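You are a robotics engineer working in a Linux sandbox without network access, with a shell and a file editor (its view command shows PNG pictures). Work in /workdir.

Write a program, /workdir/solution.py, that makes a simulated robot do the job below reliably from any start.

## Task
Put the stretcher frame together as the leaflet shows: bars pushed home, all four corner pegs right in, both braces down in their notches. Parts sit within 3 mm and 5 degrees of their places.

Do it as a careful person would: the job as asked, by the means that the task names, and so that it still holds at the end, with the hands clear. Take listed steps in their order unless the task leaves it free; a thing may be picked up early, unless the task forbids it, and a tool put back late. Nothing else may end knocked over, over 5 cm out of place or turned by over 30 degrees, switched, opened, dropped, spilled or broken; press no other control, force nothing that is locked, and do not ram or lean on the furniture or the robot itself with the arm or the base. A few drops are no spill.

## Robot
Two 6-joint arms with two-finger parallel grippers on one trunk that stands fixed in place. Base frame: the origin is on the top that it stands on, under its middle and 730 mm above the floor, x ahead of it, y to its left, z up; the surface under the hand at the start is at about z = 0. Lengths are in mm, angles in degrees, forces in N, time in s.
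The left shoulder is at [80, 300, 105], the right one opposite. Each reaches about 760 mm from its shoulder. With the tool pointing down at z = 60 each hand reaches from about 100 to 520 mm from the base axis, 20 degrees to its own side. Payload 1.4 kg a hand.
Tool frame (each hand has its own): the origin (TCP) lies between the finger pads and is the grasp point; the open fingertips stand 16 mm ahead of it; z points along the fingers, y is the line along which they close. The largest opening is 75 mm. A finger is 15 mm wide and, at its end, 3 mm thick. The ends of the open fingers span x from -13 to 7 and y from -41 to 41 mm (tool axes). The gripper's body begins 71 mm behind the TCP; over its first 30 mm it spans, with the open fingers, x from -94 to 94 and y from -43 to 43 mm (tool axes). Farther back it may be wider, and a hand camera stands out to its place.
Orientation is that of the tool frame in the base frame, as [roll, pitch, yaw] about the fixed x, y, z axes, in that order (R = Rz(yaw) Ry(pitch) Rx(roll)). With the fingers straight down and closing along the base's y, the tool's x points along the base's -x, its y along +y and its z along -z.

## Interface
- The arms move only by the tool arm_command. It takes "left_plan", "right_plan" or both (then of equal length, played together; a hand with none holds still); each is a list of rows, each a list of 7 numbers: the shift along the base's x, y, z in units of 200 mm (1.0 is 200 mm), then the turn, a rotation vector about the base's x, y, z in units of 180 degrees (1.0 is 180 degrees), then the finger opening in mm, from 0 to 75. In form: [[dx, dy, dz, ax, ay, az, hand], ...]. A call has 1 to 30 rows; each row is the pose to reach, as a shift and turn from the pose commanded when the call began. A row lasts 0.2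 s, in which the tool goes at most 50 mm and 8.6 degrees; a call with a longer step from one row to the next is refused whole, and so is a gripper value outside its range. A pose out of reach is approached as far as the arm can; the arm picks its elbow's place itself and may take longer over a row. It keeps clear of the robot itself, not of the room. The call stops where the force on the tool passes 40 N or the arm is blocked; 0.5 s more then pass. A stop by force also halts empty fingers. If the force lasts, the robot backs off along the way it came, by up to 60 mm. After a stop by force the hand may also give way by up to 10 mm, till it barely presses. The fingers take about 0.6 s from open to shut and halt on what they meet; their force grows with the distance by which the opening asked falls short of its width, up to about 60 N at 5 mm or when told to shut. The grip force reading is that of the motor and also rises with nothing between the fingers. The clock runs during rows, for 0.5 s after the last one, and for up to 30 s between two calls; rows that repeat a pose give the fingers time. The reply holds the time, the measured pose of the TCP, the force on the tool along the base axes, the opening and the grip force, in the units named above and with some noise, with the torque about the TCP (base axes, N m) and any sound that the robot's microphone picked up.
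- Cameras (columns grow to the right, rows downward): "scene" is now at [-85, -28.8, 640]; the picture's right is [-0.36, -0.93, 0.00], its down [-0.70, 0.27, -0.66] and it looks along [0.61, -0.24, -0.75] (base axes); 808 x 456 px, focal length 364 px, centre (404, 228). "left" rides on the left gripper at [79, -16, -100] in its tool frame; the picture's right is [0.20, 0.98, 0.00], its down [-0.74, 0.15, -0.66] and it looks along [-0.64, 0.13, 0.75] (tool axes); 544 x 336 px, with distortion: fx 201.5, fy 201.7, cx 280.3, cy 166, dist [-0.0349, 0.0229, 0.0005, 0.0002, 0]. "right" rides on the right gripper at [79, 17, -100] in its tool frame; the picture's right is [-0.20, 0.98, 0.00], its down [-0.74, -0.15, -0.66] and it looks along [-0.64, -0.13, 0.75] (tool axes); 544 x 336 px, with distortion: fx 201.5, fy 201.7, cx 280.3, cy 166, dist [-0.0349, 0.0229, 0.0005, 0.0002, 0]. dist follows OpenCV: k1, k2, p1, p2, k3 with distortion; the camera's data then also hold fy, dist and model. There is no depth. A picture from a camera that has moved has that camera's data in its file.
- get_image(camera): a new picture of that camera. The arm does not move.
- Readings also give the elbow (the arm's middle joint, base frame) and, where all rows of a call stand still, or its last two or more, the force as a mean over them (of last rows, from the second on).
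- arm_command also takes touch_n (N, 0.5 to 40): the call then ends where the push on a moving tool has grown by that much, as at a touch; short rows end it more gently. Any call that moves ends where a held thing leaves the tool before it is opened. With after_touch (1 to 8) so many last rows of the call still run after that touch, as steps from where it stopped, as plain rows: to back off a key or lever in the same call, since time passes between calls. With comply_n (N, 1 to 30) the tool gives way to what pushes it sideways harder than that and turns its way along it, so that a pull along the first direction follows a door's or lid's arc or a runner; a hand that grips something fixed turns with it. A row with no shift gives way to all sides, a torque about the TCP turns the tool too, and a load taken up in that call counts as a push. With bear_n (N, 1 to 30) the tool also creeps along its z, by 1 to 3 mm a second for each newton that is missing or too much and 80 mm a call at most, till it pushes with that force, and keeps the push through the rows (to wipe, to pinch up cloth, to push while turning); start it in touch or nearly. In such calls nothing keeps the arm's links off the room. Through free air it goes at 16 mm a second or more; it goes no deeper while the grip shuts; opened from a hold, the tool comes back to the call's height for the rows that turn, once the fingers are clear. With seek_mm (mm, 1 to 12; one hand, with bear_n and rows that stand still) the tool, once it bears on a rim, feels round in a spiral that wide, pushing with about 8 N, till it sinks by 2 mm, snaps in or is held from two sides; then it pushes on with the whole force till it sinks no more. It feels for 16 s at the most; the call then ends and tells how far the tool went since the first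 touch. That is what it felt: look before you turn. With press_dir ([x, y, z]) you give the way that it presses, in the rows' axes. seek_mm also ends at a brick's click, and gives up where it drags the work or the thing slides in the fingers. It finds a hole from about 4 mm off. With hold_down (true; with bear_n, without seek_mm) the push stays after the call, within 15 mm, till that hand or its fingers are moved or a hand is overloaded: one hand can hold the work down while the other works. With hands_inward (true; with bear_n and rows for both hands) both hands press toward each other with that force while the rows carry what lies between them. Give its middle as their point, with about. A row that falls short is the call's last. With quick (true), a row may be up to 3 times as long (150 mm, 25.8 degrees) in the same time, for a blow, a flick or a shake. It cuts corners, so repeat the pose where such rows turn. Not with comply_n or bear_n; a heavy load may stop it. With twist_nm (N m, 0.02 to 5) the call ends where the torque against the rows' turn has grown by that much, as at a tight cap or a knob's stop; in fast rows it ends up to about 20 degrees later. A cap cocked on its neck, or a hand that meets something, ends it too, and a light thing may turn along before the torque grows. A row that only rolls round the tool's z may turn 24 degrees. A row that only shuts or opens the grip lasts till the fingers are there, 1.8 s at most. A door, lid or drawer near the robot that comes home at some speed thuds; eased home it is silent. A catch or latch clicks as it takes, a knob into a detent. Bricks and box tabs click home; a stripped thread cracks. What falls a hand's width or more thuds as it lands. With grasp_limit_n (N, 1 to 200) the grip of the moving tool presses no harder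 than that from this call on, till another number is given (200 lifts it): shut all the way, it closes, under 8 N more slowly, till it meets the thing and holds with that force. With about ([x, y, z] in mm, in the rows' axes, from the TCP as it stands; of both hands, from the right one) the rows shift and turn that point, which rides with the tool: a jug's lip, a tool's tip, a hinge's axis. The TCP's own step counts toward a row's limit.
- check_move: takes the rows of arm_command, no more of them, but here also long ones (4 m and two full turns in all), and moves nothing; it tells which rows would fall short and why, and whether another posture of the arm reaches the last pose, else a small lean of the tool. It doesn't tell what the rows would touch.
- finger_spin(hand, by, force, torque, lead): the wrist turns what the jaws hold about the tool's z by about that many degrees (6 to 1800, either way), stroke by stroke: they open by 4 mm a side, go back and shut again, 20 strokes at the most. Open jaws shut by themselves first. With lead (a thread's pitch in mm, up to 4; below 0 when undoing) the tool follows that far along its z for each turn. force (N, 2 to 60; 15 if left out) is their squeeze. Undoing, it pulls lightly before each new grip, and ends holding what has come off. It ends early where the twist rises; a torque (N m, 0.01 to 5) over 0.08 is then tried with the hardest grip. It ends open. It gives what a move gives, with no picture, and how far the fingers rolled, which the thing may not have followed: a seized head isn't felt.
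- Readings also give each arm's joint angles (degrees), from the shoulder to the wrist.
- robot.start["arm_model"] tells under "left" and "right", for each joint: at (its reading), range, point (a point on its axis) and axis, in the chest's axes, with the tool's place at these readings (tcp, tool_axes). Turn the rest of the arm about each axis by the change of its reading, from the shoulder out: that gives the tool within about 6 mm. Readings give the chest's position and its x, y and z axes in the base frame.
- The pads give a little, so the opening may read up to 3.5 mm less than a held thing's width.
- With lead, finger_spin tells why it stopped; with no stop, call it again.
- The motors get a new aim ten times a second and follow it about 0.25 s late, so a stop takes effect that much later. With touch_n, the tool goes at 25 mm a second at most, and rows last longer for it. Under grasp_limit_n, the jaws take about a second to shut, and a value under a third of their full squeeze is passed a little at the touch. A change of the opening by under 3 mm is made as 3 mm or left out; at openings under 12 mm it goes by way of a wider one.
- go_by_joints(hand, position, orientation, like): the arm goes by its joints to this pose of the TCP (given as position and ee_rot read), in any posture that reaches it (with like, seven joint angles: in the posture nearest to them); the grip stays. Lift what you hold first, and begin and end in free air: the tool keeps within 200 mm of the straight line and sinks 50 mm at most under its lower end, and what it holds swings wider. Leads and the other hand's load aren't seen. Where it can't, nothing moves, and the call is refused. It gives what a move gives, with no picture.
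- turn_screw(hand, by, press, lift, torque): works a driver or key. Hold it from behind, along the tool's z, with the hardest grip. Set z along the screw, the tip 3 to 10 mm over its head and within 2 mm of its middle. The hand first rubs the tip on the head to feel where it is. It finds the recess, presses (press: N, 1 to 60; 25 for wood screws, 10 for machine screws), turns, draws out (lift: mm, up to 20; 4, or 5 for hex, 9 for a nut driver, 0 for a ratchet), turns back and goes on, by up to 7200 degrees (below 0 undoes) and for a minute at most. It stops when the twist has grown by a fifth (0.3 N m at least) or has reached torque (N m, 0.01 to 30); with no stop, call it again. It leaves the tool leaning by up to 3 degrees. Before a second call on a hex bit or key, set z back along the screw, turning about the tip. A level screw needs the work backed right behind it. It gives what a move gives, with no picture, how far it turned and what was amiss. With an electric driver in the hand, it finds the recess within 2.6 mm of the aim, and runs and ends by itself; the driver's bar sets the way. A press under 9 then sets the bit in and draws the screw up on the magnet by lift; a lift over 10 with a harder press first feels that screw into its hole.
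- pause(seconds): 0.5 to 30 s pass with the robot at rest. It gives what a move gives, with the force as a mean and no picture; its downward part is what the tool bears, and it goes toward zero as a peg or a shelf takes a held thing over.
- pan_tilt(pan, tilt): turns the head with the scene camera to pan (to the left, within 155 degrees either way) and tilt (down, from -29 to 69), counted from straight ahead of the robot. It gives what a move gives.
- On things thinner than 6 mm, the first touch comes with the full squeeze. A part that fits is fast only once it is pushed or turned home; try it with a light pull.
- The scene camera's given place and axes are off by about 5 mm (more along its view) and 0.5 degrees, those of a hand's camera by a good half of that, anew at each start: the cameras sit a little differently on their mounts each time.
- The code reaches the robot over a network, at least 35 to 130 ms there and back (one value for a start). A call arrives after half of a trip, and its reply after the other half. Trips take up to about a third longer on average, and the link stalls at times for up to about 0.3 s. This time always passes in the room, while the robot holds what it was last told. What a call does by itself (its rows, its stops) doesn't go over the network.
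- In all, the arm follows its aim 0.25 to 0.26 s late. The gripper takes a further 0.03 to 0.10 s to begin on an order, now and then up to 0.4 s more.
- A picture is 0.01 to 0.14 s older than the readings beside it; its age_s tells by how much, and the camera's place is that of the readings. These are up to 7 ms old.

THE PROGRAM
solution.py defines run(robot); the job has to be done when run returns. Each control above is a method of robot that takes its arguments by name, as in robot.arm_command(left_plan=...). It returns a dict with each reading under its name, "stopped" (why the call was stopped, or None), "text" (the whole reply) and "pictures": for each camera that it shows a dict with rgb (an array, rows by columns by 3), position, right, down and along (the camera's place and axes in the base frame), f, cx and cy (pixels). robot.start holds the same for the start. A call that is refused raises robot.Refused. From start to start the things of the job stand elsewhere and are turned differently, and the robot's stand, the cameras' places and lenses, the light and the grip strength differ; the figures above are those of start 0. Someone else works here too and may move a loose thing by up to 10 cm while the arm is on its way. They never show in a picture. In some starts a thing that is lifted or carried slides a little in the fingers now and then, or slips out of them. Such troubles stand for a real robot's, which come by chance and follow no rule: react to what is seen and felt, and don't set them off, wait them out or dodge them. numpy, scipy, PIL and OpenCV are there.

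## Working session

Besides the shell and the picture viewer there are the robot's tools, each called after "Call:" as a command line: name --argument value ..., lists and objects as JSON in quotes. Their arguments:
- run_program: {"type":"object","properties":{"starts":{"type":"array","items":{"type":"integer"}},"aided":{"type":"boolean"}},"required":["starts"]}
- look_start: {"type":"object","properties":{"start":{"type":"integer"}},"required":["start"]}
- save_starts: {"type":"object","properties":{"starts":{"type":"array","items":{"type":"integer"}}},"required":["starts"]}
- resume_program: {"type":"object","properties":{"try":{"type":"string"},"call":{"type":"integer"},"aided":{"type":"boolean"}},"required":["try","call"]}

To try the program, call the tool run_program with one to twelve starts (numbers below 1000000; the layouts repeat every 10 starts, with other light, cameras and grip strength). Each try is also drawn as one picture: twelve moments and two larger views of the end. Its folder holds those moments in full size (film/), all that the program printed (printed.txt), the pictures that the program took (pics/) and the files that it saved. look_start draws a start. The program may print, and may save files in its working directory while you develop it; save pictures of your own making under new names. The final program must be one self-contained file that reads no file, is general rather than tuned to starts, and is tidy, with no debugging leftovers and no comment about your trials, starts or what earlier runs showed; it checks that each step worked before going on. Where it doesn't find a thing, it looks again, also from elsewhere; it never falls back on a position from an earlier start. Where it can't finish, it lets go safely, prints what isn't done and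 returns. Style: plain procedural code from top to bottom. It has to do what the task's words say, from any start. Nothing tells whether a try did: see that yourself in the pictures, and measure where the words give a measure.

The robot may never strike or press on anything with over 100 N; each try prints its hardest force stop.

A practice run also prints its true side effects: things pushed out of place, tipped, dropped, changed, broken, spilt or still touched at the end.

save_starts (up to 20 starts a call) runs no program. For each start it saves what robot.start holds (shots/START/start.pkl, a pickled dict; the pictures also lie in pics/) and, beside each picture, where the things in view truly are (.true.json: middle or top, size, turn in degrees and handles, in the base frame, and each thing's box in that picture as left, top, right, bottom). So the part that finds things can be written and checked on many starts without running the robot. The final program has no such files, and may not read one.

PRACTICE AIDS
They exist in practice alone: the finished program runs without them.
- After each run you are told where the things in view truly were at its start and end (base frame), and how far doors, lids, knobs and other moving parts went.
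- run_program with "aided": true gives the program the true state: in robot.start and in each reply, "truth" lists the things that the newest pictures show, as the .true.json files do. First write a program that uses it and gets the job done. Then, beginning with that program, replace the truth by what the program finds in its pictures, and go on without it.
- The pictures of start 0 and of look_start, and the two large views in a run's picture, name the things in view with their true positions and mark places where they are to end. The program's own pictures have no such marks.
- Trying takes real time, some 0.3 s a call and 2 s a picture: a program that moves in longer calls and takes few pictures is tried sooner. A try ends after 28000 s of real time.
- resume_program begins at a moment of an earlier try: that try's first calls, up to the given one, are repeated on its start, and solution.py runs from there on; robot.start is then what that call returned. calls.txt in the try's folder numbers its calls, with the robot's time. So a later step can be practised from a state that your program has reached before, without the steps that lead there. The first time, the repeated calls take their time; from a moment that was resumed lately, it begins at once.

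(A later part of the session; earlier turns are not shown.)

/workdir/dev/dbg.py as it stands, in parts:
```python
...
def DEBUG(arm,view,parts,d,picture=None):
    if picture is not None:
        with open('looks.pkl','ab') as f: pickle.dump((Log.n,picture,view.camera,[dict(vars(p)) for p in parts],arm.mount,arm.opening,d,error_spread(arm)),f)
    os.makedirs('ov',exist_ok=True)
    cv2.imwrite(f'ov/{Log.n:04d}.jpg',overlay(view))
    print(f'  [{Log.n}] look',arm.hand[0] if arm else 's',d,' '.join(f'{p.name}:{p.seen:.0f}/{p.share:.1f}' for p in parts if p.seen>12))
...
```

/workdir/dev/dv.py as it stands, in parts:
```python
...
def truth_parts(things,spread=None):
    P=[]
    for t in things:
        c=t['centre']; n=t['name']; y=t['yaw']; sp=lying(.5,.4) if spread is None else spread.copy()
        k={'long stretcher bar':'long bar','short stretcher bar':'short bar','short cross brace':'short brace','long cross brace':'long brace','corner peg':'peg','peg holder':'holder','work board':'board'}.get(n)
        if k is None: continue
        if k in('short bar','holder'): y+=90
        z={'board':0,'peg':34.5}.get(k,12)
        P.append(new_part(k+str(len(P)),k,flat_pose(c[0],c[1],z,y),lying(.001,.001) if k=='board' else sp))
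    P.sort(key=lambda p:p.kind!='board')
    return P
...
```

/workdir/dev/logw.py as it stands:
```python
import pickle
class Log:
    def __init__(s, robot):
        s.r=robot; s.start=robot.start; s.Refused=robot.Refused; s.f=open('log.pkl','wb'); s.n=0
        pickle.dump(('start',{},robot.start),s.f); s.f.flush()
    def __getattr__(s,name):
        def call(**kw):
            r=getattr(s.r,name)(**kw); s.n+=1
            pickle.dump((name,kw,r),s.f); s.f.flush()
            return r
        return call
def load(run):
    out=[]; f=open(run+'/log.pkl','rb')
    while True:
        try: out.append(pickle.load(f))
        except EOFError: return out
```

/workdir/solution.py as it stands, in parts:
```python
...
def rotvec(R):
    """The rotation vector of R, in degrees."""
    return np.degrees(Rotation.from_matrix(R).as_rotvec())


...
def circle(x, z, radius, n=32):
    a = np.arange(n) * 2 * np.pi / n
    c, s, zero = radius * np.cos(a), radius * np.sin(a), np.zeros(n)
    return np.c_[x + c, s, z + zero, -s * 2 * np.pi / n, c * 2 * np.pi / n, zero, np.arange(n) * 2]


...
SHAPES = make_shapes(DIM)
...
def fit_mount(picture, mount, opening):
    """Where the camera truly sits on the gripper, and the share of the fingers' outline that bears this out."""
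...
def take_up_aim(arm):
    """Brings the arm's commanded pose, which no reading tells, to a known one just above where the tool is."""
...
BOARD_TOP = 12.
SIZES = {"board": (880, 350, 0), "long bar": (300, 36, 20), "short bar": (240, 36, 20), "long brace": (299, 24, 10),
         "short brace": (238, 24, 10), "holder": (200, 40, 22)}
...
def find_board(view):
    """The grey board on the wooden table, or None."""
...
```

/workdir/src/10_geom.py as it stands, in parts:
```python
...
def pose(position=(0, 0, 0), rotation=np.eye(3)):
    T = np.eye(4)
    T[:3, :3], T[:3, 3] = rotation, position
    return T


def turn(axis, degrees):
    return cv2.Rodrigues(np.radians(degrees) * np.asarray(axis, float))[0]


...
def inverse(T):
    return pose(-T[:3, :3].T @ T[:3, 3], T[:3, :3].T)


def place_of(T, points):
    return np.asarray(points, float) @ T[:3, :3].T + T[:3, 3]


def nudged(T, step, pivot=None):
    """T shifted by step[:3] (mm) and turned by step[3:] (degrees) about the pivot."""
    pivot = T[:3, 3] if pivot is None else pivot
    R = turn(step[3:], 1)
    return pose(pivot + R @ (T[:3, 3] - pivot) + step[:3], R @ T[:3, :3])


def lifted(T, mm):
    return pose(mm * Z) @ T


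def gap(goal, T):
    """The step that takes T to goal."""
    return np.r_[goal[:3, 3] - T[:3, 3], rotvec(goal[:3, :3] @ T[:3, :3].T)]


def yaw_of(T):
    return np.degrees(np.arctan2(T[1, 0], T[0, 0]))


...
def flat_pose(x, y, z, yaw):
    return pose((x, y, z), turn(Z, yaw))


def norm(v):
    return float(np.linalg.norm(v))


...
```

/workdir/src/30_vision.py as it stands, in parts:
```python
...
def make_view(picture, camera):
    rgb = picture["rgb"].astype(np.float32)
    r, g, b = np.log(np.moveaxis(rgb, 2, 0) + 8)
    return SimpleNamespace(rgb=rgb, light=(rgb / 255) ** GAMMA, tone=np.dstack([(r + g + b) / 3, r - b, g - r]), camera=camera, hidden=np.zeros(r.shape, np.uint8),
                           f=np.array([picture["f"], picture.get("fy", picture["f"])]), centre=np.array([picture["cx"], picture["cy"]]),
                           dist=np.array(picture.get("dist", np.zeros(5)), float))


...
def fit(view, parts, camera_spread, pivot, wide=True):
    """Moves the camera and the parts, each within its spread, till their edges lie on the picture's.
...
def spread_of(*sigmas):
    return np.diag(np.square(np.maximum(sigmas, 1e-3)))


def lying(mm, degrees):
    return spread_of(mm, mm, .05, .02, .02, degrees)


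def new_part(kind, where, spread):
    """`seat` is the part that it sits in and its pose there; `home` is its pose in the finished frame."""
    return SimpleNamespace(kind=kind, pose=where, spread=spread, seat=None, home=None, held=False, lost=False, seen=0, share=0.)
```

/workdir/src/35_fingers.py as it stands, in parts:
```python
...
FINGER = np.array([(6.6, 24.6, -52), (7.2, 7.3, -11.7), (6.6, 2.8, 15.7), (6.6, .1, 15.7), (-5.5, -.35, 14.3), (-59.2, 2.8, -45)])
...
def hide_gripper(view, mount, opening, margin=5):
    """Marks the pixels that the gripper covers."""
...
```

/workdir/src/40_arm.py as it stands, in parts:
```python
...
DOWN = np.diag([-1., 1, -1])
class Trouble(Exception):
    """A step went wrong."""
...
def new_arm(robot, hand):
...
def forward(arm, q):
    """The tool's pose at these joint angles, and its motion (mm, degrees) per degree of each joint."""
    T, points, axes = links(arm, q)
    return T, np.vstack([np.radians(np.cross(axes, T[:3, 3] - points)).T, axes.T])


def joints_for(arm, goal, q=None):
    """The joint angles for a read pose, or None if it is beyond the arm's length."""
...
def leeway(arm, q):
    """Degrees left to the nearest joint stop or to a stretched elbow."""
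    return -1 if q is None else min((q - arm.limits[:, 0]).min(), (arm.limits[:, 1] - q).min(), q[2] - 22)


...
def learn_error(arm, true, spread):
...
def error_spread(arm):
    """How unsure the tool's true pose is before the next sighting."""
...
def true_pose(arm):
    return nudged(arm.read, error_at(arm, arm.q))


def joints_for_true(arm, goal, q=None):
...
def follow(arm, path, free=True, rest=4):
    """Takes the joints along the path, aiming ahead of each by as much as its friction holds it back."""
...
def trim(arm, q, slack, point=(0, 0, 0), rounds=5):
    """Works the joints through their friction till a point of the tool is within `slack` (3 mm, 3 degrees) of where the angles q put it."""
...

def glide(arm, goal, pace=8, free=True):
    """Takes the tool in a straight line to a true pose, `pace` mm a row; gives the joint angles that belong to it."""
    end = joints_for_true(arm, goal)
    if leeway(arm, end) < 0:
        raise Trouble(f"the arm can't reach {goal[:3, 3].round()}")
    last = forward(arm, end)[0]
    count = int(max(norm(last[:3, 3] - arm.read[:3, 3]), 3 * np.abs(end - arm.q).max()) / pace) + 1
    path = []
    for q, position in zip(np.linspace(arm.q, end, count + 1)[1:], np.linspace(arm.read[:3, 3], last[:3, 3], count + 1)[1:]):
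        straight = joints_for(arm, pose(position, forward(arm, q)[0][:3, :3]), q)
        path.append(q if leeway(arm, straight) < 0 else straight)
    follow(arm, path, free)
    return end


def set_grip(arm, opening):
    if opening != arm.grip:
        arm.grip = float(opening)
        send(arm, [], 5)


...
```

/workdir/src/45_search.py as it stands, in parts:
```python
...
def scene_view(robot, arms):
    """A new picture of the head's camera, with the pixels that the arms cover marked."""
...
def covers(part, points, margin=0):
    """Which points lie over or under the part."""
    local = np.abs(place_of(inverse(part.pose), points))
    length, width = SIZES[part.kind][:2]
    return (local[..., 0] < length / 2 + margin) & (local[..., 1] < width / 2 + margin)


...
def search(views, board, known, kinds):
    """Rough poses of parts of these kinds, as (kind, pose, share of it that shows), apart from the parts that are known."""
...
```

```bash
cd /workdir && python3 - <<'E'
p='/workdir/src/40_arm.py'; s=open(p).read()
a=s.index('def glide('); b=s.index('def set_grip(')
s=s[:a]+'''def straight_path(arm, q, end, pace):
    """Joint angles that take the tool straight from those given to a read pose, `pace` mm a row; None if the arm can't."""
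    begin, least = forward(arm, q)[0], min(leeway(arm, q), 0)
    step, path = gap(end, begin), []
    for share in np.linspace(0, 1, int(max(norm(step[:3]), 4 * norm(step[3:])) / pace) + 2)[1:]:
        q = joints_for(arm, nudged(begin, share * step), q)
        if q is None or leeway(arm, q) < least - .5:
            return None
        path.append(q)
    return path


def glide(arm, goal, pace=8, free=True):
    """Takes the tool to a true pose, in a straight line if it can; gives the joint angles that belong to it."""
    end = joints_for_true(arm, goal)
    if leeway(arm, end) < 0:
        raise Trouble(f"the arm can't reach {goal[:3, 3].round()}")
    path = straight_path(arm, arm.q, forward(arm, end)[0], pace)
    if path is None:
        path = list(np.linspace(arm.q, end, int(6 * np.abs(end - arm.q).max() / pace) + 2)[1:])
    follow(arm, path, free)
    return end


'''+s[b:]
open(p,'w').write(s)
E
cat > src/50_look.py <<'E'


# ---------------------------------------------------------------- keeping track of the parts

def spread_about(frame, spread, part):
    """A spread that is given in a frame's axes and about its origin, in the base's axes and about the part's origin."""
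    change = np.kron(np.eye(2), frame[:3, :3])
    change[:3, 3:] = np.radians(np.cross(frame[:3, :3].T, part.pose[:3, 3] - frame[:3, 3])).T
    return change @ spread @ change.T


def unsettle(parts, mm, degrees):
    for part in parts:
        part.spread = part.spread + lying(mm, degrees)


def expect_parts(work, tool):
    """Sets where each part should be by now, and how unsure that is."""
    arm = work.arm
    for part in work.parts[1:]:
        if part.held:
            part.pose = tool @ arm.in_hand
            part.spread = spread_about(tool, arm.play, part)
        elif part.seat:
            part.pose, part.spread, part.lost = part.seat[0].pose @ part.seat[1], spread_of(1, 1, .1, .3, .3, .01), part.seat[0].lost
        else:
            unsettle([part], .15, .06)


def look(work, *needed):
    """Fits the parts to a new picture of the hand's camera, and so learns where the hand truly is."""
    arm = work.arm
    picture, tool = arm.robot.get_image(camera=arm.hand)["pictures"][arm.hand], true_pose(arm)
    expect_parts(work, tool)
    parts = [part for part in work.parts if not part.lost]
    before = [(part, part.pose, part.spread) for part in parts]
    doubt, seen, astray = 2 * error_spread(arm) + spread_of(2, 2, 1.5, .6, .6, .6), tool, []
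    for attempt in range(4):
        for part, where, spread in before:
            part.pose, part.spread = seen @ arm.in_hand if part.held else where, spread
        for part in astray:
            if attempt == 2:
                part.spread = part.spread + (spread_about(seen, spread_of(5, .3, 4, .5, 8, .5), part) if part.held else lying(7, 3))
            if attempt == 3:
                part.lost = not part.held and (part.seen > 50 or any(part is other for other in needed))
                parts = [other for other in parts if other is not part]
        view = make_view(picture, seen @ arm.mount)
        hide_gripper(view, arm.mount, arm.opening)
        spread = fit(view, parts, doubt, seen[:3, 3])
        seen = view.camera @ inverse(arm.mount)
        DEBUG(work, view, parts, gap(seen, tool), picture)
        astray = [part for part in parts[1:] if part.seen > 15 and part.share < .6 and (not part.seat or any(part is other for other in needed))]
        if not astray:
            break
    if sum(part.seen * part.share for part in parts if not part.held) < 40:
        raise Trouble("the hand's camera shows too little of what should be there")
    learn_error(arm, seen, spread)
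    if arm.load:
        arm.in_hand = inverse(seen) @ arm.load.pose
    for part in needed:
        if part.lost:
            raise Trouble(f"the {part.kind} isn't where it was")
    return view


def post(work, bearing, reach=330, height=135):
    """The tool pointing down, high over the board, at this bearing from the arm's foot."""
    R = turn(Z, bearing)
    return pose(work.arm.points[0] * (1, 1, 0) + R @ (reach, 0, height), R @ DOWN)


def scene_views(work):
    """Pictures of the head's camera with the arm to one side and then to the other, so that one shows what the other hides."""
    arm, views = work.arm, []
    for bearing in sorted((-42, 42), key=lambda b: abs(b - arm.q[0])):
        glide(arm, post(work, bearing), 30)
        views.append(scene_view(arm.robot, work.arms))
    return views


def find_parts(work, kinds):
    """Searches the board for parts of these kinds; gives those that were found."""
    views = scene_views(work)
    known = [part for part in work.parts if not part.lost and not part.held]
    for view in views:
        fit(view, [SimpleNamespace(**vars(part)) for part in known], spread_of(5, 5, 6, .5, .5, .5), view.camera[:3, 3])
    found = [new_part(kind, where, lying(4, 1.5)) for kind, where, shows in search(views, work.board, known[1:], kinds) if shows > .25]
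    matches = np.zeros((len(found), 2))
    for view in views:
        fit(view, [SimpleNamespace(**vars(part)) for part in known] + found, spread_of(.5, .5, .5, .05, .05, .05), view.camera[:3, 3], False)
        matches += np.reshape([(part.seen, part.seen * part.share) for part in found], (-1, 2))
        DEBUG(work, view, found, 0)
    for part in found:
        part.spread = lying(2.5, .8)
    return [part for part, (seen, matched) in zip(found, matches) if seen > 25 and matched > .6 * seen]
E
cat > src/60_hand.py <<'E'


# ---------------------------------------------------------------- taking, setting down and pushing

ROUGH, FINE = (1.5, 1.5, 1.2, 1, 1, 1), (.7, .7, .7, .5, .5, .3)
CLEAR = BOARD_TOP + 48  # what is this high passes over everything
HALF_TURN = pose(rotation=turn(Z, 180))


def grasp_pose(along, tilt, tips):
    """The tool on a part, its camera toward the part's -x, leaning by `tilt`, with the fingertips `tips` over the part's underside."""
    R = turn(Y, -tilt) @ DOWN
    tip = FINGER[3:5] @ R.T
    return pose((along - tip[:, 0].mean(), 0, tips - tip[:, 2].min()), R)


def reach_to(arm, *poses):
    """The least leeway that the joints have in these true poses."""
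    least = np.inf
    for T in poses:
        least = min(least, leeway(arm, joints_for_true(arm, T)))
        if least < 0:
            break
    return least


def can_carry(arm, pick, place, lift, leave=1.5):
    """Whether the tool reaches both poses and can cross from one to the other, `lift` higher, in a straight line."""
    over = lifted(pick, lift), lifted(place, lift)
    if reach_to(arm, *over, pick, place) < leave:
        return False
    return straight_path(arm, joints_for_true(arm, over[0]), forward(arm, joints_for_true(arm, over[1]))[0], 60) is not None


def go(work, goal, pace=8, slack=None, point=(0, 0, 0)):
    q = glide(work.arm, goal, pace)
    if slack:
        trim(work.arm, q, slack, point)


def high_over(arm, tool):
    """The tool's pose lifted till it and its load pass over everything, or as far as the arm can."""
    points = place_of(tool, FINGER[3:5])
    if arm.load:
        points = np.vstack([points, place_of(tool @ arm.in_hand, SHAPES[arm.load.kind].edges[:, :3])])
    lifts = np.linspace(max(CLEAR - points[:, 2].min(), 0), 0, 17)
    return lifted(tool, next((mm for mm in lifts if reach_to(arm, lifted(tool, mm)) > 1), 0))


def rise(work):
    here = true_pose(work.arm)
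    high = high_over(work.arm, here)
    if high[2, 3] > here[2, 3] + 4:
        go(work, high, 8)


def travel(work, goal, opening=None):
    """Rises, crosses over everything and stops over the goal."""
    rise(work)
    if opening is not None:
        work.arm.grip = float(opening)
    go(work, high_over(work.arm, goal), 25)


def servo(work, aim, needed, slack, point=(0, 0, 0), rounds=4):
    """Brings the tool to the pose that `aim` gives for the parts as last seen; looks and corrects till it is within the slack."""
    arm = work.arm
    for _ in range(rounds):
        if norm(gap(aim(), true_pose(arm))[:3]) > 3:
            go(work, aim(), 6)
        q = joints_for_true(arm, aim(), arm.q)
        if q is not None:
            trim(arm, q, slack, point)
        look(work, *needed)
        miss = gap(aim() @ pose(point), true_pose(arm) @ pose(point)) / slack
        if max(norm(miss[:3]), norm(miss[3:])) < 1.3:
            return
    if norm(miss[:3] * slack[:3]) > 4:
        raise Trouble("the hand doesn't get to where it should")


def approach(work, aim, needed, opening, over, slack):
    """Brings the hand down to the pose that `aim` gives, with a stop `over` mm above it; the needed parts are watched on the way."""
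    travel(work, aim(), opening)
    look(work, *needed)
    servo(work, lambda: lifted(aim(), over), needed, ROUGH)
    go(work, lifted(aim(), over / 2), 5)
    look(work, *needed)
    servo(work, aim, needed, slack)


def pick_up(work, part, grasp):
    arm, (_, width, height) = work.arm, SIZES[part.kind]
    approach(work, lambda: part.pose @ grasp, [part], width + 22, height + 3, FINE if part.kind == "peg" else ROUGH)
    set_grip(arm, 0)
    if abs(arm.opening + 1.5 - width) > 4:
        grasped = arm.opening
        set_grip(arm, width + 22)
        part.lost = True
        raise Trouble(f"the fingers shut to {grasped} mm, not on the {part.kind}")
    arm.load, part.held, part.seat, arm.in_hand = part, True, None, inverse(true_pose(arm)) @ part.pose
    arm.play = spread_of(.3, .5, .3, .5, 1, .1) if part.kind == "peg" else spread_of(.5, 1, .5, 1, 1, 1)
    look(work)
    rise(work)
    look(work)


def let_go(work):
    """Opens the fingers off what they hold, which is taken to stand where it is."""
    arm, part = work.arm, work.arm.load
    part.pose = true_pose(arm) @ arm.in_hand
    arm.load, part.held = None, False
    set_grip(arm, SIZES[part.kind][1] + 16)


def lay_flat(part, height=BOARD_TOP):
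    part.pose, part.spread = flat_pose(*part.pose[:2, 3], height, yaw_of(part.pose)), lying(1.5, .7)


def fingers_fit(work, part, along):
    """Whether the open fingers find room beside the part."""
    half = SIZES[part.kind][1] / 2
    points = place_of(part.pose, [(along + x, s * (half + y), 0) for x in (-12, 0, 12) for y in (8, 17) for s in (-1, 1)])
    return not any(covers(other, points, 1).any() for other in work.parts[1:] if other is not part and not other.lost)


def plan_carry(work, part, goal, best, lift):
    """A grasp on the part and the goal, turned end for end or not, that the arm can manage; the nearer to `best` along it, the better."""
    end = min(SIZES[part.kind][0] / 2 - 35, 115) - 15 * (part.kind == "short bar")
    alongs = [s * a for a in np.linspace(26, end, 5) for s in (-1, 1)] + [best]
    options = sorted((abs(along - best) + 1.5 * abs(tilt), along, tilt) for along in alongs for tilt in range(-20, 41, 10))
    for _, along, tilt in options:
        for flip in (np.eye(4), HALF_TURN):
            grasp = flip @ grasp_pose(along, tilt, 2.5 if "brace" in part.kind else 4)
            for place in (goal @ flip, goal @ flip @ HALF_TURN):
                if fingers_fit(work, part, along * flip[0, 0]) and can_carry(work.arm, part.pose @ grasp, place @ grasp, lift):
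                    return grasp, inverse(goal) @ place
    return None


def set_down(work, part, goal, needed):
    """Sets the part in the hand down on the board, at the pose that `goal` gives."""
    arm = work.arm
    aim = lambda mm: lifted(goal(), mm) @ inverse(arm.in_hand)
    travel(work, aim(0))
    look(work, *needed)
    servo(work, lambda: aim(24), needed, ROUGH)
    servo(work, lambda: aim(3), needed, FINE, arm.in_hand[:3, 3])
    glide(arm, aim(-.5), 2, False)
    let_go(work)
    lay_flat(part)
    rise(work)
    look(work, *needed, part)


def push_pose(tilt, tips, face):
    """The tool with the fingers' fronts against the plane x = 0, of a face this high, to push toward -x."""
    tool = grasp_pose(0, tilt, tips)
    front = place_of(tool, np.linspace(FINGER[2], FINGER[1], 60))
    return pose((-front[front[:, 2] <= face, 0].min(), 0, 0)) @ tool


def push(work, part, contact, distance, opening=70, tips=4, room=5):
    """Slides a part by so far with the fingers' fronts; `contact` gives the pose on its face whose -x is the way to go."""
    arm = work.arm
    for tilt in range(0, 41, 5):
        tool = push_pose(tilt, tips, BAR_TOP)
        aim = lambda mm: contact() @ pose((-mm, 0, 0)) @ tool
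        if reach_to(arm, lifted(aim(-room), BAR_TOP + 12 - tips), aim(-room), aim(distance)) > 1.5:
            break
    else:
        raise Trouble(f"the hand can't get behind the {part.kind}")
    approach(work, lambda: aim(-room), [part], opening, BAR_TOP + 3 - tips, (.8, .8, 1, .7, .7, .2))
    end, back, way = aim(distance), aim(distance - room), -contact()[:3, 0]
    glide(arm, end, 2.5, False)
    glide(arm, back, 3, False)
    part.pose = pose(max(distance - 2, 0) * way) @ part.pose
    rise(work)
E
cat > dev/t16.py <<'E'
from dv import *
import time
for st in (0,1,2,5,6,8):
    th=json.load(open(f'/workdir/shots/{st}/pics/000_scene.true.json'))['things']
    S=pickle.load(open(f'/workdir/shots/{st}/start.pkl','rb')); arm=new_arm(SimpleNamespace(start=S),'right')
    P=truth_parts(th); work=SimpleNamespace(arm=arm,parts=P)
    A,B,S1,S2,sb,lb=P[1:7]
    for back in ((0,) if st not in (5,8) else (0,15,30)):
        F=flat_pose(A.pose[0,3]-back,A.pose[1,3],12,-90); print('start',st,'A',F[:2,3])
        for name,part,goal,best,lift in (('S1',S1,F@flat_pose(132,145,0,90),-68,36),('S2',S2,F@flat_pose(-132,145,0,90),-68,36),('B',B,F@flat_pose(0,244,0,0),-26,30),('sb',sb,F@flat_pose(0,102,9.5,90),-45,36),('lb',lb,F@flat_pose(0,102,9.5,0),-45,42)):
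            t=time.time(); r=plan_carry(work,part,goal,best,lift)
            if r is None: print('  ',name,None); continue
            g,fl=r; tip=place_of(g,(0,0,15))
            print('  ',name,'along %.0f'%(tip[0]*-np.sign(g[0,0])),'tilt %.0f'%(np.degrees(np.arcsin(g[0,2]))*-np.sign(g[0,0])),joints_for(arm,part.pose@g).round(),joints_for(arm,goal@fl@g).round(),'%.1fs'%(time.time()-t))
        for tilt in range(0,41,5):
            T=F@flat_pose(0,244+18+5,0,90)@push_pose(tilt,4,20.5)
            if reach_to(arm,lifted(T,28),T)>1.5: print('   push tilt',tilt); break
E
sed -i 's/new_part(k+str(len(P)),k,/new_part(k,/' dev/dv.py; cd dev && python3 t16.py
```

```text
start 0 A [ 250. -305.]
   S1 along -67 tilt -0 [-37.  26.  94.  60.  90. -35.] [-24.  18. 105.  57.  90. -24.] 0.0s
   S2 along -67 tilt -0 [ 38.  22. 100.  58.  90.  36.] [ 22.  17. 106.  57.  90.  22.] 0.0s
   B along -25 tilt 10 [-52.  51.  51.  72.  82. -52.] [  1.  38.  73.  69. 100.  91.] 0.1s
   sb along -44 tilt -0 [-44.  40.  73.  68.  90. -44.] [ -1.   8. 116.  56.  90.  -1.] 0.0s
   lb along -44 tilt -0 [43. 38. 75. 67. 90. 43.] [ -1.   8. 116.  56.  90.  89.] 0.0s
   push tilt 5
start 1 A [ 251. -314.]
   S1 along -67 tilt -0 [-39.  27.  92.  61.  90. -36.] [-25.  19. 104.  57.  90. -25.] 0.0s
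   S2 along -67 tilt -0 [ 36.  21. 101.  58.  90.  35.] [ 21.  17. 107.  56.  90.  21.] 0.0s
   B along -25 tilt 10 [-53.  53.  48.  73.  82. -53.] [ -0.  39.  73.  69. 100.  90.] 0.1s
   sb along -44 tilt -0 [-45.  41.  71.  69.  90. -44.] [ -3.   8. 116.  56.  90.  -3.] 0.0s
   lb along -44 tilt -0 [41. 37. 76. 66. 90. 42.] [ -3.   8. 116.  56.  90.  87.] 0.0s
   push tilt 5
start 2 A [ 254. -312.]
   S1 along -67 tilt -0 [-37.  28.  91.  61.  90. -35.] [-25.  20. 103.  57.  90. -25.] 0.0s
   S2 along -67 tilt -0 [ 37.  21. 101.  58.  90.  35.] [ 21.  18. 106.  57.  90.  21.] 0.0s
   B along -25 tilt 10 [-51.  54.  45.  74.  82. -52.] [  0.  39.  71.  69. 100.  90.] 0.1s
   sb along -44 tilt -0 [-44.  42.  69.  69.  90. -44.] [ -2.   8. 115.  56.  90.  -2.] 0.0s
   lb along -44 tilt -0 [42. 37. 76. 66. 90. 42.] [ -2.   9. 115.  56.  90.  88.] 0.0s
   push tilt 5
start 5 A [ 306. -292.]
   S1 along -67 tilt -0 [-31.  35.  80.  65.  90. -29.] [-19.  28.  91.  61.  90. -19.] 0.0s
   S2 along -67 tilt -0 [35. 33. 84. 64. 90. 33.] [21. 29. 89. 62. 90. 21.] 0.0s
   B along 93 tilt 40 [-44.  56.  47.  45.  63. -37.] [ -0.  56.  47.  78. 130.  90.] 2.3s
   sb along -44 tilt -0 [-38.  49.  56.  75.  90. -38.] [  1.  19. 102.  59.  90.   1.] 0.0s
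   lb along -44 tilt 10 [43. 42. 68. 63. 97. 42.] [  7.  20. 100.  62. 100.  97.] 0.1s
   push tilt 20
start 5 A [ 291. -292.]
   S1 along -67 tilt -0 [-31.  35.  80.  65.  90. -29.] [-19.  25.  95.  60.  90. -19.] 0.0s
   S2 along -67 tilt -0 [35. 33. 84. 64. 90. 33.] [22. 26. 94. 60. 90. 22.] 0.0s
   B along -48 tilt 10 [-47.  56.  43.  75.  83. -48.] [ -3.  51.  52.  78.  80. -93.] 0.4s
   sb along -44 tilt -0 [-38.  49.  56.  75.  90. -38.] [  1.  16. 106.  58.  90.   1.] 0.0s
   lb along -44 tilt 10 [43. 42. 68. 63. 97. 42.] [  7.  17. 104.  61. 100.  97.] 0.1s
   push tilt 15
start 5 A [ 276. -292.]
   S1 along -67 tilt -0 [-31.  35.  80.  65.  90. -29.] [-20.  22. 100.  58.  90. -20.] 0.0s
   S2 along -67 tilt -0 [35. 33. 84. 64. 90. 33.] [23. 23. 98. 59. 90. 23.] 0.0s
   B along -25 tilt 20 [-48.  50.  54.  63.  75. -48.] [  7.  47.  58.  77. 110.  97.] 0.3s
   sb along -44 tilt -0 [-38.  49.  56.  75.  90. -38.] [  1.  13. 110.  57.  90.   1.] 0.0s
   lb along -44 tilt 10 [43. 42. 68. 63. 97. 42.] [  7.  14. 108.  60. 100.  97.] 0.1s
   push tilt 10
start 6 A [ 249. -296.]
   S1 along -67 tilt -0 [-36.  25.  95.  60.  90. -35.] [-22.  17. 106.  57.  90. -22.] 0.0s
   S2 along -67 tilt -0 [ 40.  22. 100.  58.  90.  37.] [ 24.  18. 105.  57.  90.  24.] 0.0s
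   B along -25 tilt 10 [-50.  49.  55.  70.  82. -52.] [  2.  38.  73.  69. 100.  92.] 0.1s
   sb along -44 tilt -0 [-43.  39.  75.  67.  90. -44.] [  1.   7. 117.  56.  90.   1.] 0.0s
   lb along -44 tilt -0 [45. 39. 74. 67. 90. 44.] [  1.   7. 116.  56.  90.  91.] 0.0s
   push tilt 5
start 8 A [ 296. -297.]
   S1 along -67 tilt -0 [-32.  34.  82.  64.  90. -30.] [-20.  26.  93.  60.  90. -20.] 0.0s
   S2 along -67 tilt -0 [35. 30. 87. 62. 90. 33.] [21. 27. 93. 60. 90. 21.] 0.0s
   B along 49 tilt 30 [-46.  56.  45.  58.  69. -43.] [  1.  52.  50.  78. 120.  91.] 1.6s
   sb along -44 tilt -0 [-39.  48.  58.  74.  90. -39.] [  1.  17. 105.  58.  90.   1.] 0.0s
   lb along -44 tilt -0 [40. 49. 57. 74. 90. 40.] [  1.  17. 104.  58.  90.  91.] 0.0s
   push tilt 15
start 8 A [ 281. -297.]
   S1 along -67 tilt -0 [-32.  34.  82.  64.  90. -30.] [-21.  23.  98.  59.  90. -21.] 0.0s
   S2 along -67 tilt -0 [35. 30. 87. 62. 90. 33.] [22. 24. 97. 59. 90. 22.] 0.0s
   B along -25 tilt 20 [-49.  49.  55.  63.  75. -49.] [  6.  49.  55.  78. 110.  96.] 0.3s
   sb along -44 tilt -0 [-39.  48.  58.  74.  90. -39.] [  1.  14. 109.  57.  90.   1.] 0.0s
   lb along -44 tilt -0 [40. 49. 57. 74. 90. 40.] [  1.  14. 108.  57.  90.  91.] 0.0s
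   push tilt 15
start 8 A [ 266. -297.]
   S1 along -67 tilt -0 [-32.  34.  82.  64.  90. -30.] [-21.  21. 102.  58.  90. -21.] 0.0s
   S2 along -67 tilt -0 [35. 30. 87. 62. 90. 33.] [ 22.  21. 101.  58.  90.  22.] 0.0s
   B along -25 tilt 20 [-49.  49.  55.  63.  75. -49.] [  6.  44.  63.  75. 110.  97.] 0.3s
   sb along -44 tilt -0 [-39.  48.  58.  74.  90. -39.] [  1.  11. 112.  57.  90.   1.] 0.0s
   lb along -44 tilt -0 [40. 49. 57. 74. 90. 40.] [  1.  11. 112.  57.  90.  91.] 0.0s
   push tilt 10
```

```bash
cd /workdir && cat > src/70_job.py <<'E'


# ---------------------------------------------------------------- the steps of the leaflet
# The frame's axes are those of the first long bar: x along it, y toward the second one.

PEG_SOCKETS = (-75, -25, 25, 75)
TENON = 36  # how far a bar slides to get home


def bearing_of(arm, place):
    return np.degrees(np.arctan2(*(place - arm.points[0])[1::-1]))


def home_of(work, part):
    return work.first.pose @ part.home


def off_from(part, goal):
    """The part's pose in the goal's frame; it is the same end for end, so the nearer way round is taken."""
    if part.pose[:3, 0] @ goal[:3, 0] < 0:
        part.pose = part.pose @ HALF_TURN
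    return inverse(goal) @ part.pose


def off_home(work, part):
    return off_from(part, home_of(work, part))


def at_home(work, part, mm=2.5):
    off = off_home(work, part)
    return not part.lost and not part.held and norm(off[:3, 3]) < mm and norm(rotvec(off[:3, :3])) < 2.5


def look_over(work):
    """Looks at the frame from two places above it."""
    for x in sorted((-50, 50), key=lambda x: norm(place_of(work.first.pose, (x, 0, 0)) - work.arm.read[:3, 3])):
        rise(work)
        work.arm.grip = 0. if work.arm.load else 12.
        go(work, work.first.pose @ flat_pose(x, 45, 105, 90) @ pose(rotation=DOWN), 25)
        look(work, work.first)
    DEBUG_FRAME(work)


def carry(work, part, goal, needed, best=-26):
    plan = plan_carry(work, part, goal(), best, 30)
    if plan is None:
        raise Trouble(f"the hand can't take the {part.kind} where it lies")
    pick_up(work, part, plan[0])
    set_down(work, part, lambda: goal() @ plan[1], needed)


def lay_first_bar(work):
    """The first long bar lies along the board's near edge, near enough for the arm to reach the second one's place."""
    board, bar = work.board, work.first
    foot = place_of(inverse(board.pose), work.arm.points[0])
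    spot = board.pose @ flat_pose(0, np.clip(foot[1] - 215, 125, 154), BOARD_TOP, 180)
    for _ in range(3):
        off = off_from(bar, spot)
        if abs(off[0, 3]) < 25 and abs(off[1, 3]) < 12 and abs(yaw_of(off)) < 5:
            return
        carry(work, bar, lambda: spot, [])
    raise Trouble("the first long bar doesn't lie where the frame can be built")


def outward(work, bar):
    """How far a short bar's near and far tenon lie outside their places."""
    return -np.sign(bar.home[0, 3]) * place_of(off_home(work, bar), [(-SHORT_HOLE, 0, 0), (SHORT_HOLE, 0, 0)])[:, 1]


def push_side(work, bar, along, way, distance, opening):
    """Pushes a short bar toward the frame's middle (way 1) or away from it (-1)."""
    side = -way * np.sign(bar.home[0, 3])
    push(work, bar, lambda: bar.pose @ flat_pose(along, side * BAR_HALF, 0, side * 90), distance, opening)
    unsettle(work.bars, 1.5, .7)


def fit_short_bar(work, bar):
    """Lays the bar before its slot and slides it home by its notch; its far end is left a little wide, to meet the second long bar."""
    side = -np.sign(bar.home[0, 3])
    for _ in range(6):
        off, (near, far) = off_home(work, bar), outward(work, bar)
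        lined_up = -.8 < near < 6 and abs(far - near) < 6 and -2 < off[0, 3] < TENON + 20
        if not lined_up:
            carry(work, bar, lambda: home_of(work, bar) @ flat_pose(TENON + 6, side * 1.8, 0, side * .3), [work.first], -68)
            continue
        if off[0, 3] > 1.5:
            square = lambda: pose(place_of(bar.pose, (-NOTCH_HALF, 0, 0)), home_of(work, bar)[:3, :3] @ turn(Z, side * .3))
            push(work, bar, square, off[0, 3] + 2, 20, NOTCH_FLOOR + 3, 2.8)
            unsettle([work.first, bar], 1.5, .6)
        elif far < .5:
            push_side(work, bar, 55, -1, 3 - far, 20)
        elif near + far > 5:
            push_side(work, bar, -30 if near > far else 30, 1, (near + far) / 2 - 1, 40)
        else:
            return
        look_over(work)
    raise Trouble("a short bar isn't home in the first long bar")


def push_second_bar(work, distance):
    bar = work.second
    square = lambda: pose(place_of(bar.pose, (0, BAR_HALF, 0)), work.first.pose[:3, :3] @ turn(Z, 90))
    push(work, bar, square, distance)
    unsettle(work.bars, 1.5, .5)


def fit_second_bar(work):
    bar = work.second
    for _ in range(5):
        off = off_home(work, bar)
        middle = np.mean([place_of(inverse(work.first.pose) @ side.pose, (SHORT_HOLE, 0, 0))[0] for side in work.sides])
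        lined_up = abs(off[0, 3] - middle) < 4 and abs(yaw_of(off)) < 3 and -3 < off[1, 3] < TENON + 20
        if not lined_up:
            carry(work, bar, lambda: home_of(work, bar) @ pose((middle, TENON + 5, 0)), work.sides)
        elif off[1, 3] > 1.5:
            push_second_bar(work, off[1, 3] + 3)
            look_over(work)
        else:
            return
    raise Trouble("the second long bar isn't home")


def close_joints(work):
    for bar in work.sides:
        side = -np.sign(bar.home[0, 3])
        square = lambda: pose(place_of(bar.pose, (0, side * BAR_HALF, 0)), home_of(work, bar)[:3, :3] @ turn(Z, side * 90))
        push(work, bar, square, max(outward(work, bar).mean(), 0) + 2.5)
        unsettle(work.bars, 1.5, .5)
        look_over(work)
    push_second_bar(work, 3)
    look_over(work)


def upright(arm, place):
    """The tool's pose that holds the peg in it upright at this place, the hand facing away from the arm's foot."""
    tool = inverse(arm.in_hand)
    return flat_pose(*place, bearing_of(arm, place) - np.degrees(np.arctan2(-tool[0, 1], tool[1, 1]))) @ tool


def take_peg(work, peg, hole):
    arm = work.arm
    for tilt in range(15, 46, 5):
        at = lambda place: flat_pose(*place, bearing_of(arm, place)) @ grasp_pose(2, tilt, 2)
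        if can_carry(arm, at(peg.pose[:3, 3]), at(hole), 36):
            return pick_up(work, peg, inverse(peg.pose) @ at(peg.pose[:3, 3]))
    raise Trouble("a peg is out of reach")


def fit_peg(work, peg, bar, x):
    arm = work.arm
    hole = lambda: place_of(bar.pose, (x, 0, BAR_TOP))
    take_peg(work, peg, hole())
    aim = lambda mm: upright(arm, hole() + mm * Z - PEG_TIP)
    tip = lambda: place_of(peg.pose, PEG_TIP) - hole()
    travel(work, aim(0))
    look(work, bar)
    for _ in range(6):
        servo(work, lambda: aim(2.5), [bar], (.4, .4, 1, 2, 2, 3), place_of(arm.in_hand, PEG_TIP))
        print("hover", tip())
        glide(arm, aim(-6), 1.5, False)
        look(work, bar)
        print("peck", tip(), arm.force)
        if tip()[2] < -3.5:
            break
    else:
        raise Trouble("a peg doesn't find its hole")
    for mm in (-12, -20):
        glide(arm, aim(mm), 1.5, False)
        look(work, bar)
        print("down", tip(), arm.force)
    let_go(work)
    peg.seat = (bar, pose((x, 0, BAR_TOP)))
    rise(work)
    look(work, bar, peg)


def fit_brace(work, brace):
    arm = work.arm
    plan = plan_carry(work, brace, home_of(work, brace), -45, 40)
    if plan is None:
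        raise Trouble(f"the hand can't take the {brace.kind} where it lies")
    pick_up(work, brace, plan[0])
    aim = lambda mm: lifted(home_of(work, brace) @ plan[1], mm) @ inverse(arm.in_hand)
    ends = lambda: place_of(inverse(home_of(work, brace) @ plan[1]) @ brace.pose, [(-110, 0, 0), (110, 0, 0)]) - [(-110, 0, 0), (110, 0, 0)]
    travel(work, aim(0))
    look(work)
    for _ in range(6):
        servo(work, lambda: aim(14), [], (.4, .4, .8, .5, .4, .15), arm.in_hand[:3, 3])
        print("hover", ends().ravel())
        glide(arm, aim(5), 1.5, False)
        look(work)
        print("peck", ends().ravel(), arm.force)
        if ends()[:, 2].max() < 8.5:
            break
    else:
        raise Trouble("a brace doesn't find its notches")
    glide(arm, aim(-2), 1.5, False)
    look(work)
    print("down", ends().ravel(), arm.force)
    let_go(work)
    lay_flat(brace, BOARD_TOP + NOTCH_FLOOR)
    look_over(work)


def start_work(robot):
    arms = [new_arm(robot, hand) for hand in ("left", "right")]
    board = find_board(scene_view(robot, arms))
    board.spread = lying(0, 0)
    arm = min(arms, key=lambda a: norm(a.points[0] - board.pose[:3, 3]))
    arm.mount, _ = fit_mount(robot.start["pictures"][arm.hand], arm.mount, 75)
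    work = SimpleNamespace(arm=arm, arms=arms, board=board, parts=[board])
    take_up_aim(arm)
    work.parts += find_parts(work, ["long bar", "long bar", "short bar", "short bar", "long brace", "short brace", "holder"])
    of_kind = lambda kind: [part for part in work.parts if part.kind == kind]
    work.first, work.second = sorted(of_kind("long bar"), key=lambda bar: norm(bar.pose[:3, 3] - place_of(board.pose, (0, 125, 0))))
    work.sides = sorted(of_kind("short bar"), key=lambda bar: -place_of(inverse(board.pose), bar.pose[:3, 3])[0])
    work.bars, work.braces, (work.holder,) = [work.first, *work.sides, work.second], of_kind("short brace") + of_kind("long brace"), of_kind("holder")
    for part, home in zip(work.bars + work.braces, [(0, 0, 0, 0), (-LONG_HOLE, SHORT_HOLE, 0, 90), (LONG_HOLE, SHORT_HOLE, 0, 90), (0, 2 * SHORT_HOLE, 0, 0),
                                                    (0, SHORT_HOLE, NOTCH_FLOOR, 90), (0, SHORT_HOLE, NOTCH_FLOOR, 0)]):
        part.home = flat_pose(*home)
    work.pegs = [new_part("peg", work.holder.pose @ pose((x, 0, HOLDER_TOP)), lying(1, 0)) for x in PEG_SOCKETS]
    for peg, x in zip(work.pegs, PEG_SOCKETS):
        peg.seat = (work.holder, pose((x, 0, HOLDER_TOP)))
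    work.parts += work.pegs
    for bearing, reach in ((42, 330), (15, 270), (-15, 270), (-42, 330))[::1 if arm.q[0] > 0 else -1]:
        go(work, post(work, bearing, reach), 30)
        look(work)
    return work
E
cat > dev/dbg.py <<'E'


import pickle, os, copy
np.set_printoptions(precision=1,suppress=True,linewidth=220)
class Log:
    def __init__(s, robot):
        s.r=robot; s.start=robot.start; s.Refused=robot.Refused; s.f=open('log.pkl','wb'); Log.n=0
        pickle.dump(('start',{},robot.start),s.f); s.f.flush()
    def __getattr__(s,name):
        def call(**kw):
            r=getattr(s.r,name)(**kw); Log.n+=1
            pickle.dump((name,kw,{k:v for k,v in r.items() if k!='pictures' or kw.get('camera')=='scene'}),s.f); s.f.flush()
            return r
        return call
def overlay(view,s=2):
    im=cv2.resize(view.rgb.astype(np.uint8)[:,:,::-1],None,fx=s,fy=s,interpolation=cv2.INTER_CUBIC)
    if hasattr(view,'debug'):
        samples,offsets,match,motion,step,good=view.debug
        px=samples.pixels+samples.normals*(motion@step)[:,None]
        for p,g,w in zip(px,good,samples.weight):
            cv2.circle(im,tuple(np.round(((p+.5)*s-.5)*8).astype(int)),7,((0,200,0) if w>.5 else (200,200,0)) if g else (0,0,255),-1,cv2.LINE_AA,3)
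    return im
def NAME(work,p):
    if not hasattr(work,'pegs'): return p.kind
    for n,q in zip(['A','S0','S1','B','sb','lb','h','p0','p1','p2','p3','bd'],work.bars+work.braces+[work.holder]+work.pegs+[work.board]):
        if q is p: return n
    return p.kind
def DEBUG(work,view,parts,d,picture=None):
    arm=work.arm
    if picture is not None:
        with open('looks.pkl','ab') as f: pickle.dump((Log.n,{**picture,'rgb':cv2.imencode('.jpg',picture['rgb'],[1,97])[1]},view.camera,[{**vars(p),'seat':None,'name':NAME(work,p)} for p in parts],arm.mount,arm.opening,d,error_spread(arm)),f)
    os.makedirs('ov',exist_ok=True)
    cv2.imwrite(f'ov/{Log.n:04d}.jpg',overlay(view),[1,85])
    with open('looks.txt','a') as f: print(f'  [{Log.n}] look',d,' '.join(f'{NAME(work,p)}:{p.seen:.0f}/{p.share:.1f}' for p in parts if p.seen>12),file=f)
def xyy(T): return np.r_[T[:2,3],yaw_of(T)]
def DEBUG_FRAME(work):
    print('frame A',xyy(work.first.pose),*[f'{NAME(work,p)} {xyy(o).round(2).tolist()}' for p in work.bars[1:]+work.braces for o in [off_home(work,p)] if norm(o[:3,3])<70])
_print=print
def print(*a,**k):
    if 'file' in k: return _print(*a,**k)
    _print(f'[{Log.n}]',*a)
    with open('looks.txt','a') as f: _print(f'[{Log.n}]',*a,file=f)
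def SAVE(work,name):
    robots=[a.robot for a in work.arms]
    for a in work.arms: a.robot=None; a.reply=None
    pickle.dump((Log.n,work),open(f'ck_{name}.pkl','wb'))
    for a,r in zip(work.arms,robots): a.robot=r
    print('checkpoint',name)
def LOAD(robot,path):
    Log.n,work=pickle.load(open(path,'rb'))
    for a in work.arms: a.robot=robot
    return work
E
cat > dev/e3.py <<'E'

def run(robot):
    robot=Log(robot); work=start_work(robot); arm=work.arm
    for p in work.parts: print(NAME(work,p),xyy(p.pose))
    lay_first_bar(work); SAVE(work,'A')
    for i,bar in enumerate(work.sides): fit_short_bar(work,bar); SAVE(work,f'S{i}')
    fit_second_bar(work); SAVE(work,'B')
    close_joints(work); SAVE(work,'closed')
    for peg,(bar,x) in zip(sorted(work.pegs,key=lambda p:p.pose[0,3]),[(b,x) for b in (work.first,work.second) for x in (-LONG_HOLE,LONG_HOLE)]):
        fit_peg(work,peg,bar,x)
    look_over(work); SAVE(work,'pegs')
    for i,b in enumerate(work.braces): fit_brace(work,b); SAVE(work,f'b{i}')
E
cat > mk <<'E'
#!/bin/bash
cd /workdir; cat src/[0-9]*.py dev/dbg.py dev/$1.py > solution.py; python3 -m py_compile solution.py; rm -rf __pycache__
E
chmod +x mk; ./mk e3
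```

```text
(no output)
```

Call:
run_program --starts '[0]'

```text
start 0: the program ran to its end; ended at 938 s after 652 calls; force stops 0; side effects: none; picture: runs/014_start0/film.png
truly, at the start (base frame, mm): long stretcher bar middle [250.0, -305.0, 23.0], turned 90.0 degrees; long stretcher bar middle [375.0, -680.0, 23.0], turned -179.0 degrees; short stretcher bar middle [385.0, -530.0, 23.0], turned 88.0 degrees; short stretcher bar middle [365.0, -80.0, 23.0], turned 92.0 degrees; short cross brace middle [375.0, -605.0, 18.0], turned 180.0 degrees; long cross brace middle [375.0, -5.0, 18.0], turned 180.0 degrees; corner peg middle [460.0, 80.0, 32.0], turned 90.0 degrees; corner peg middle [410.0, 80.0, 32.0], turned 90.0 degrees; corner peg middle [360.0, 80.0, 32.0], turned 90.0 degrees; corner peg middle [310.0, 80.0, 32.0], turned 90.0 degrees; leaflet middle [17.0, -629.0, 133.0], turned 89.0 degrees; peg holder middle [385.0, 80.0, 24.0], turned 90.0 degrees; work board middle [375.0, -305.0, 6.0], turned 90.0 degrees
truly, at the end (base frame, mm): long stretcher bar middle [248.0, -304.0, 23.0], turned 90.0 degrees; long stretcher bar middle [453.0, -305.0, 23.0], turned 90.0 degrees; short stretcher bar middle [350.0, -437.0, 23.0], turned 90.0 degrees; short stretcher bar middle [351.0, -173.0, 23.0], turned 90.0 degrees; short cross brace middle [352.0, -304.0, 28.0], turned 180.0 degrees; long cross brace middle [351.0, -304.0, 34.0], turned 90.0 degrees; corner peg middle [452.0, -437.0, 30.0], turned 27.0 degrees; corner peg middle [453.0, -173.0, 30.0], turned 59.0 degrees; corner peg middle [248.0, -436.0, 30.0], turned 3.0 degrees; corner peg middle [249.0, -172.0, 30.0], turned 65.0 degrees; work board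 middle [375.0, -305.0, 6.0], turned 90.0 degrees; peg holder middle [389.0, 83.0, 24.0], turned 90.0 degrees; leaflet middle [17.0, -629.0, 133.0], turned 89.0 degrees
 -177.8]
[14] lb [ 377.7  -14.1 -179.8]
[14] S1 [ 388.8 -540.1  178.2]
[14] sb [ 379.3 -615.5 -179.8]
[14] h [ 387.7   73.  -179.9]
[14] p0 [ 462.7   73.2 -179.9]
[14] p1 [ 412.7   73.1 -179.9]
[14] p2 [ 362.7   73.  -179.9]
[14] p3 [ 312.7   72.9 -179.9]
[14] checkpoint A
[97] frame A [ 253.3 -315.5  -89.8] S0 [0.21, 1.0, 0.19]
[97] checkpoint S0
[170] frame A [ 253.2 -315.3  -89.8] S0 [0.16, 0.7, 0.3] S1 [0.53, -1.45, 0.29]
[170] checkpoint S1
[249] frame A [ 253.2 -315.   -89.8] S0 [0.34, 0.87, 0.17] S1 [0.33, -1.19, 0.32] B [0.46, 0.44, -0.05]
[249] checkpoint B
[266] frame A [ 253.3 -315.5  -89.7] S0 [0.56, 0.08, -0.06] S1 [0.31, -1.1, 0.33] B [0.29, 0.39, -0.05]
[281] frame A [ 253.4 -315.3  -89.8] S0 [0.28, -0.18, -0.02] S1 [0.49, -0.25, 0.12] B [0.32, 0.27, -0.01]
[302] frame A [ 253.1 -315.5  -89.7] S0 [-0.05, 0.28, -0.1] S1 [-0.31, -0.35, 0.08] B [0.31, -0.71, 0.0]
[302] checkpoint closed
[348] hover [-0.2 -0.7  4. ]
[350] peck [ 0.5  0.4 -7.5] [-0.3 -1.4  3. ]
[352] down [  0.7   0.1 -12.9] [ 1.4 -1.8  2.9]
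[354] down [  0.5   0.6 -19.6] [ 1.2 -1.3  6.3]
[409] hover [-1.2  0.8  2.2]
[411] peck [ 0.3 -0.8 -7.4] [-0.2 -1.   3.4]
[413] down [ 0.  -0.4 -9.4] [ 4.2 -2.8  2. ]
[415] down [ -0.   -0.2 -19.7] [ 0.5 -0.2  5.5]
[454] hover [0.2 0.1 3.1]
[456] peck [-1.6 -0.8 -1.3] [1.1 0.8 7.8]
[472] hover [0.  0.1 2.3]
[474] peck [-1.5 -0.8 -1.1] [3.9 0.4 9.6]
[481] hover [ 0.  -0.2  2.4]
[483] peck [ 0.3 -0.  -7.7] [7.9 1.2 1.1]
[485] down [  0.2   0.1 -13.4] [0.3 0.2 2.9]
[487] down [  0.1   0.1 -19.8] [ 1.  -0.7  6.7]
[535] hover [-0.1 -0.3  2.5]
[537] peck [ 0.8 -0.6 -6.2] [-0.1 -1.3  3.2]
[539] down [  0.8  -1.2 -10.8] [-0.4 -1.3  3.6]
[541] down [ -3.3   0.9 -22.5] [-0.8 -1.   3.8]
[548] frame A [ 251.8 -315.3  -89.7] S0 [-0.27, -0.13, -0.23] S1 [0.04, -0.67, -0.23] B [0.8, 0.21, -0.09]
[548] checkpoint pegs
[590] hover [ 0.3 -0.6 12.1  0.3 -0.7 14.8]
[592] peck [-0.8  0.2  5.6 -0.9 -1.   2.9] [ 0.5 -1.7  1.6]
[594] down [ 1.9 -0.2 -0.5  1.9 -1.4 -0.2] [-1.2 -0.8  2.4]
[600] frame A [ 251.8 -315.4  -89.7] S0 [0.08, 0.04, -0.28] S1 [-0.23, -0.87, -0.21] B [1.1, 0.07, -0.16] sb [2.18, -0.39, 0.09]
[600] checkpoint b0
[642] hover [-0.4 -0.  14.6 -0.4 -0.3 14.6]
[644] peck [-0.3  0.1  7.4 -0.3  0.2  8.3] [-2.6 -1.4  4.6]
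[646] down [-0.2 -1.   4.5 -0.2  0.3  7.3] [-0.1 -2.6 10. ]
[652] frame A [ 251.8 -315.   -89.8] S0 [-0.14, -0.69, -0.08] S1 [-0.07, -0.97, -0.09] B [0.52, -0.44, -0.08] sb [1.01, -0.18, 0.1] lb [0.39, 4.71, -1.58]
[652] checkpoint b1
```

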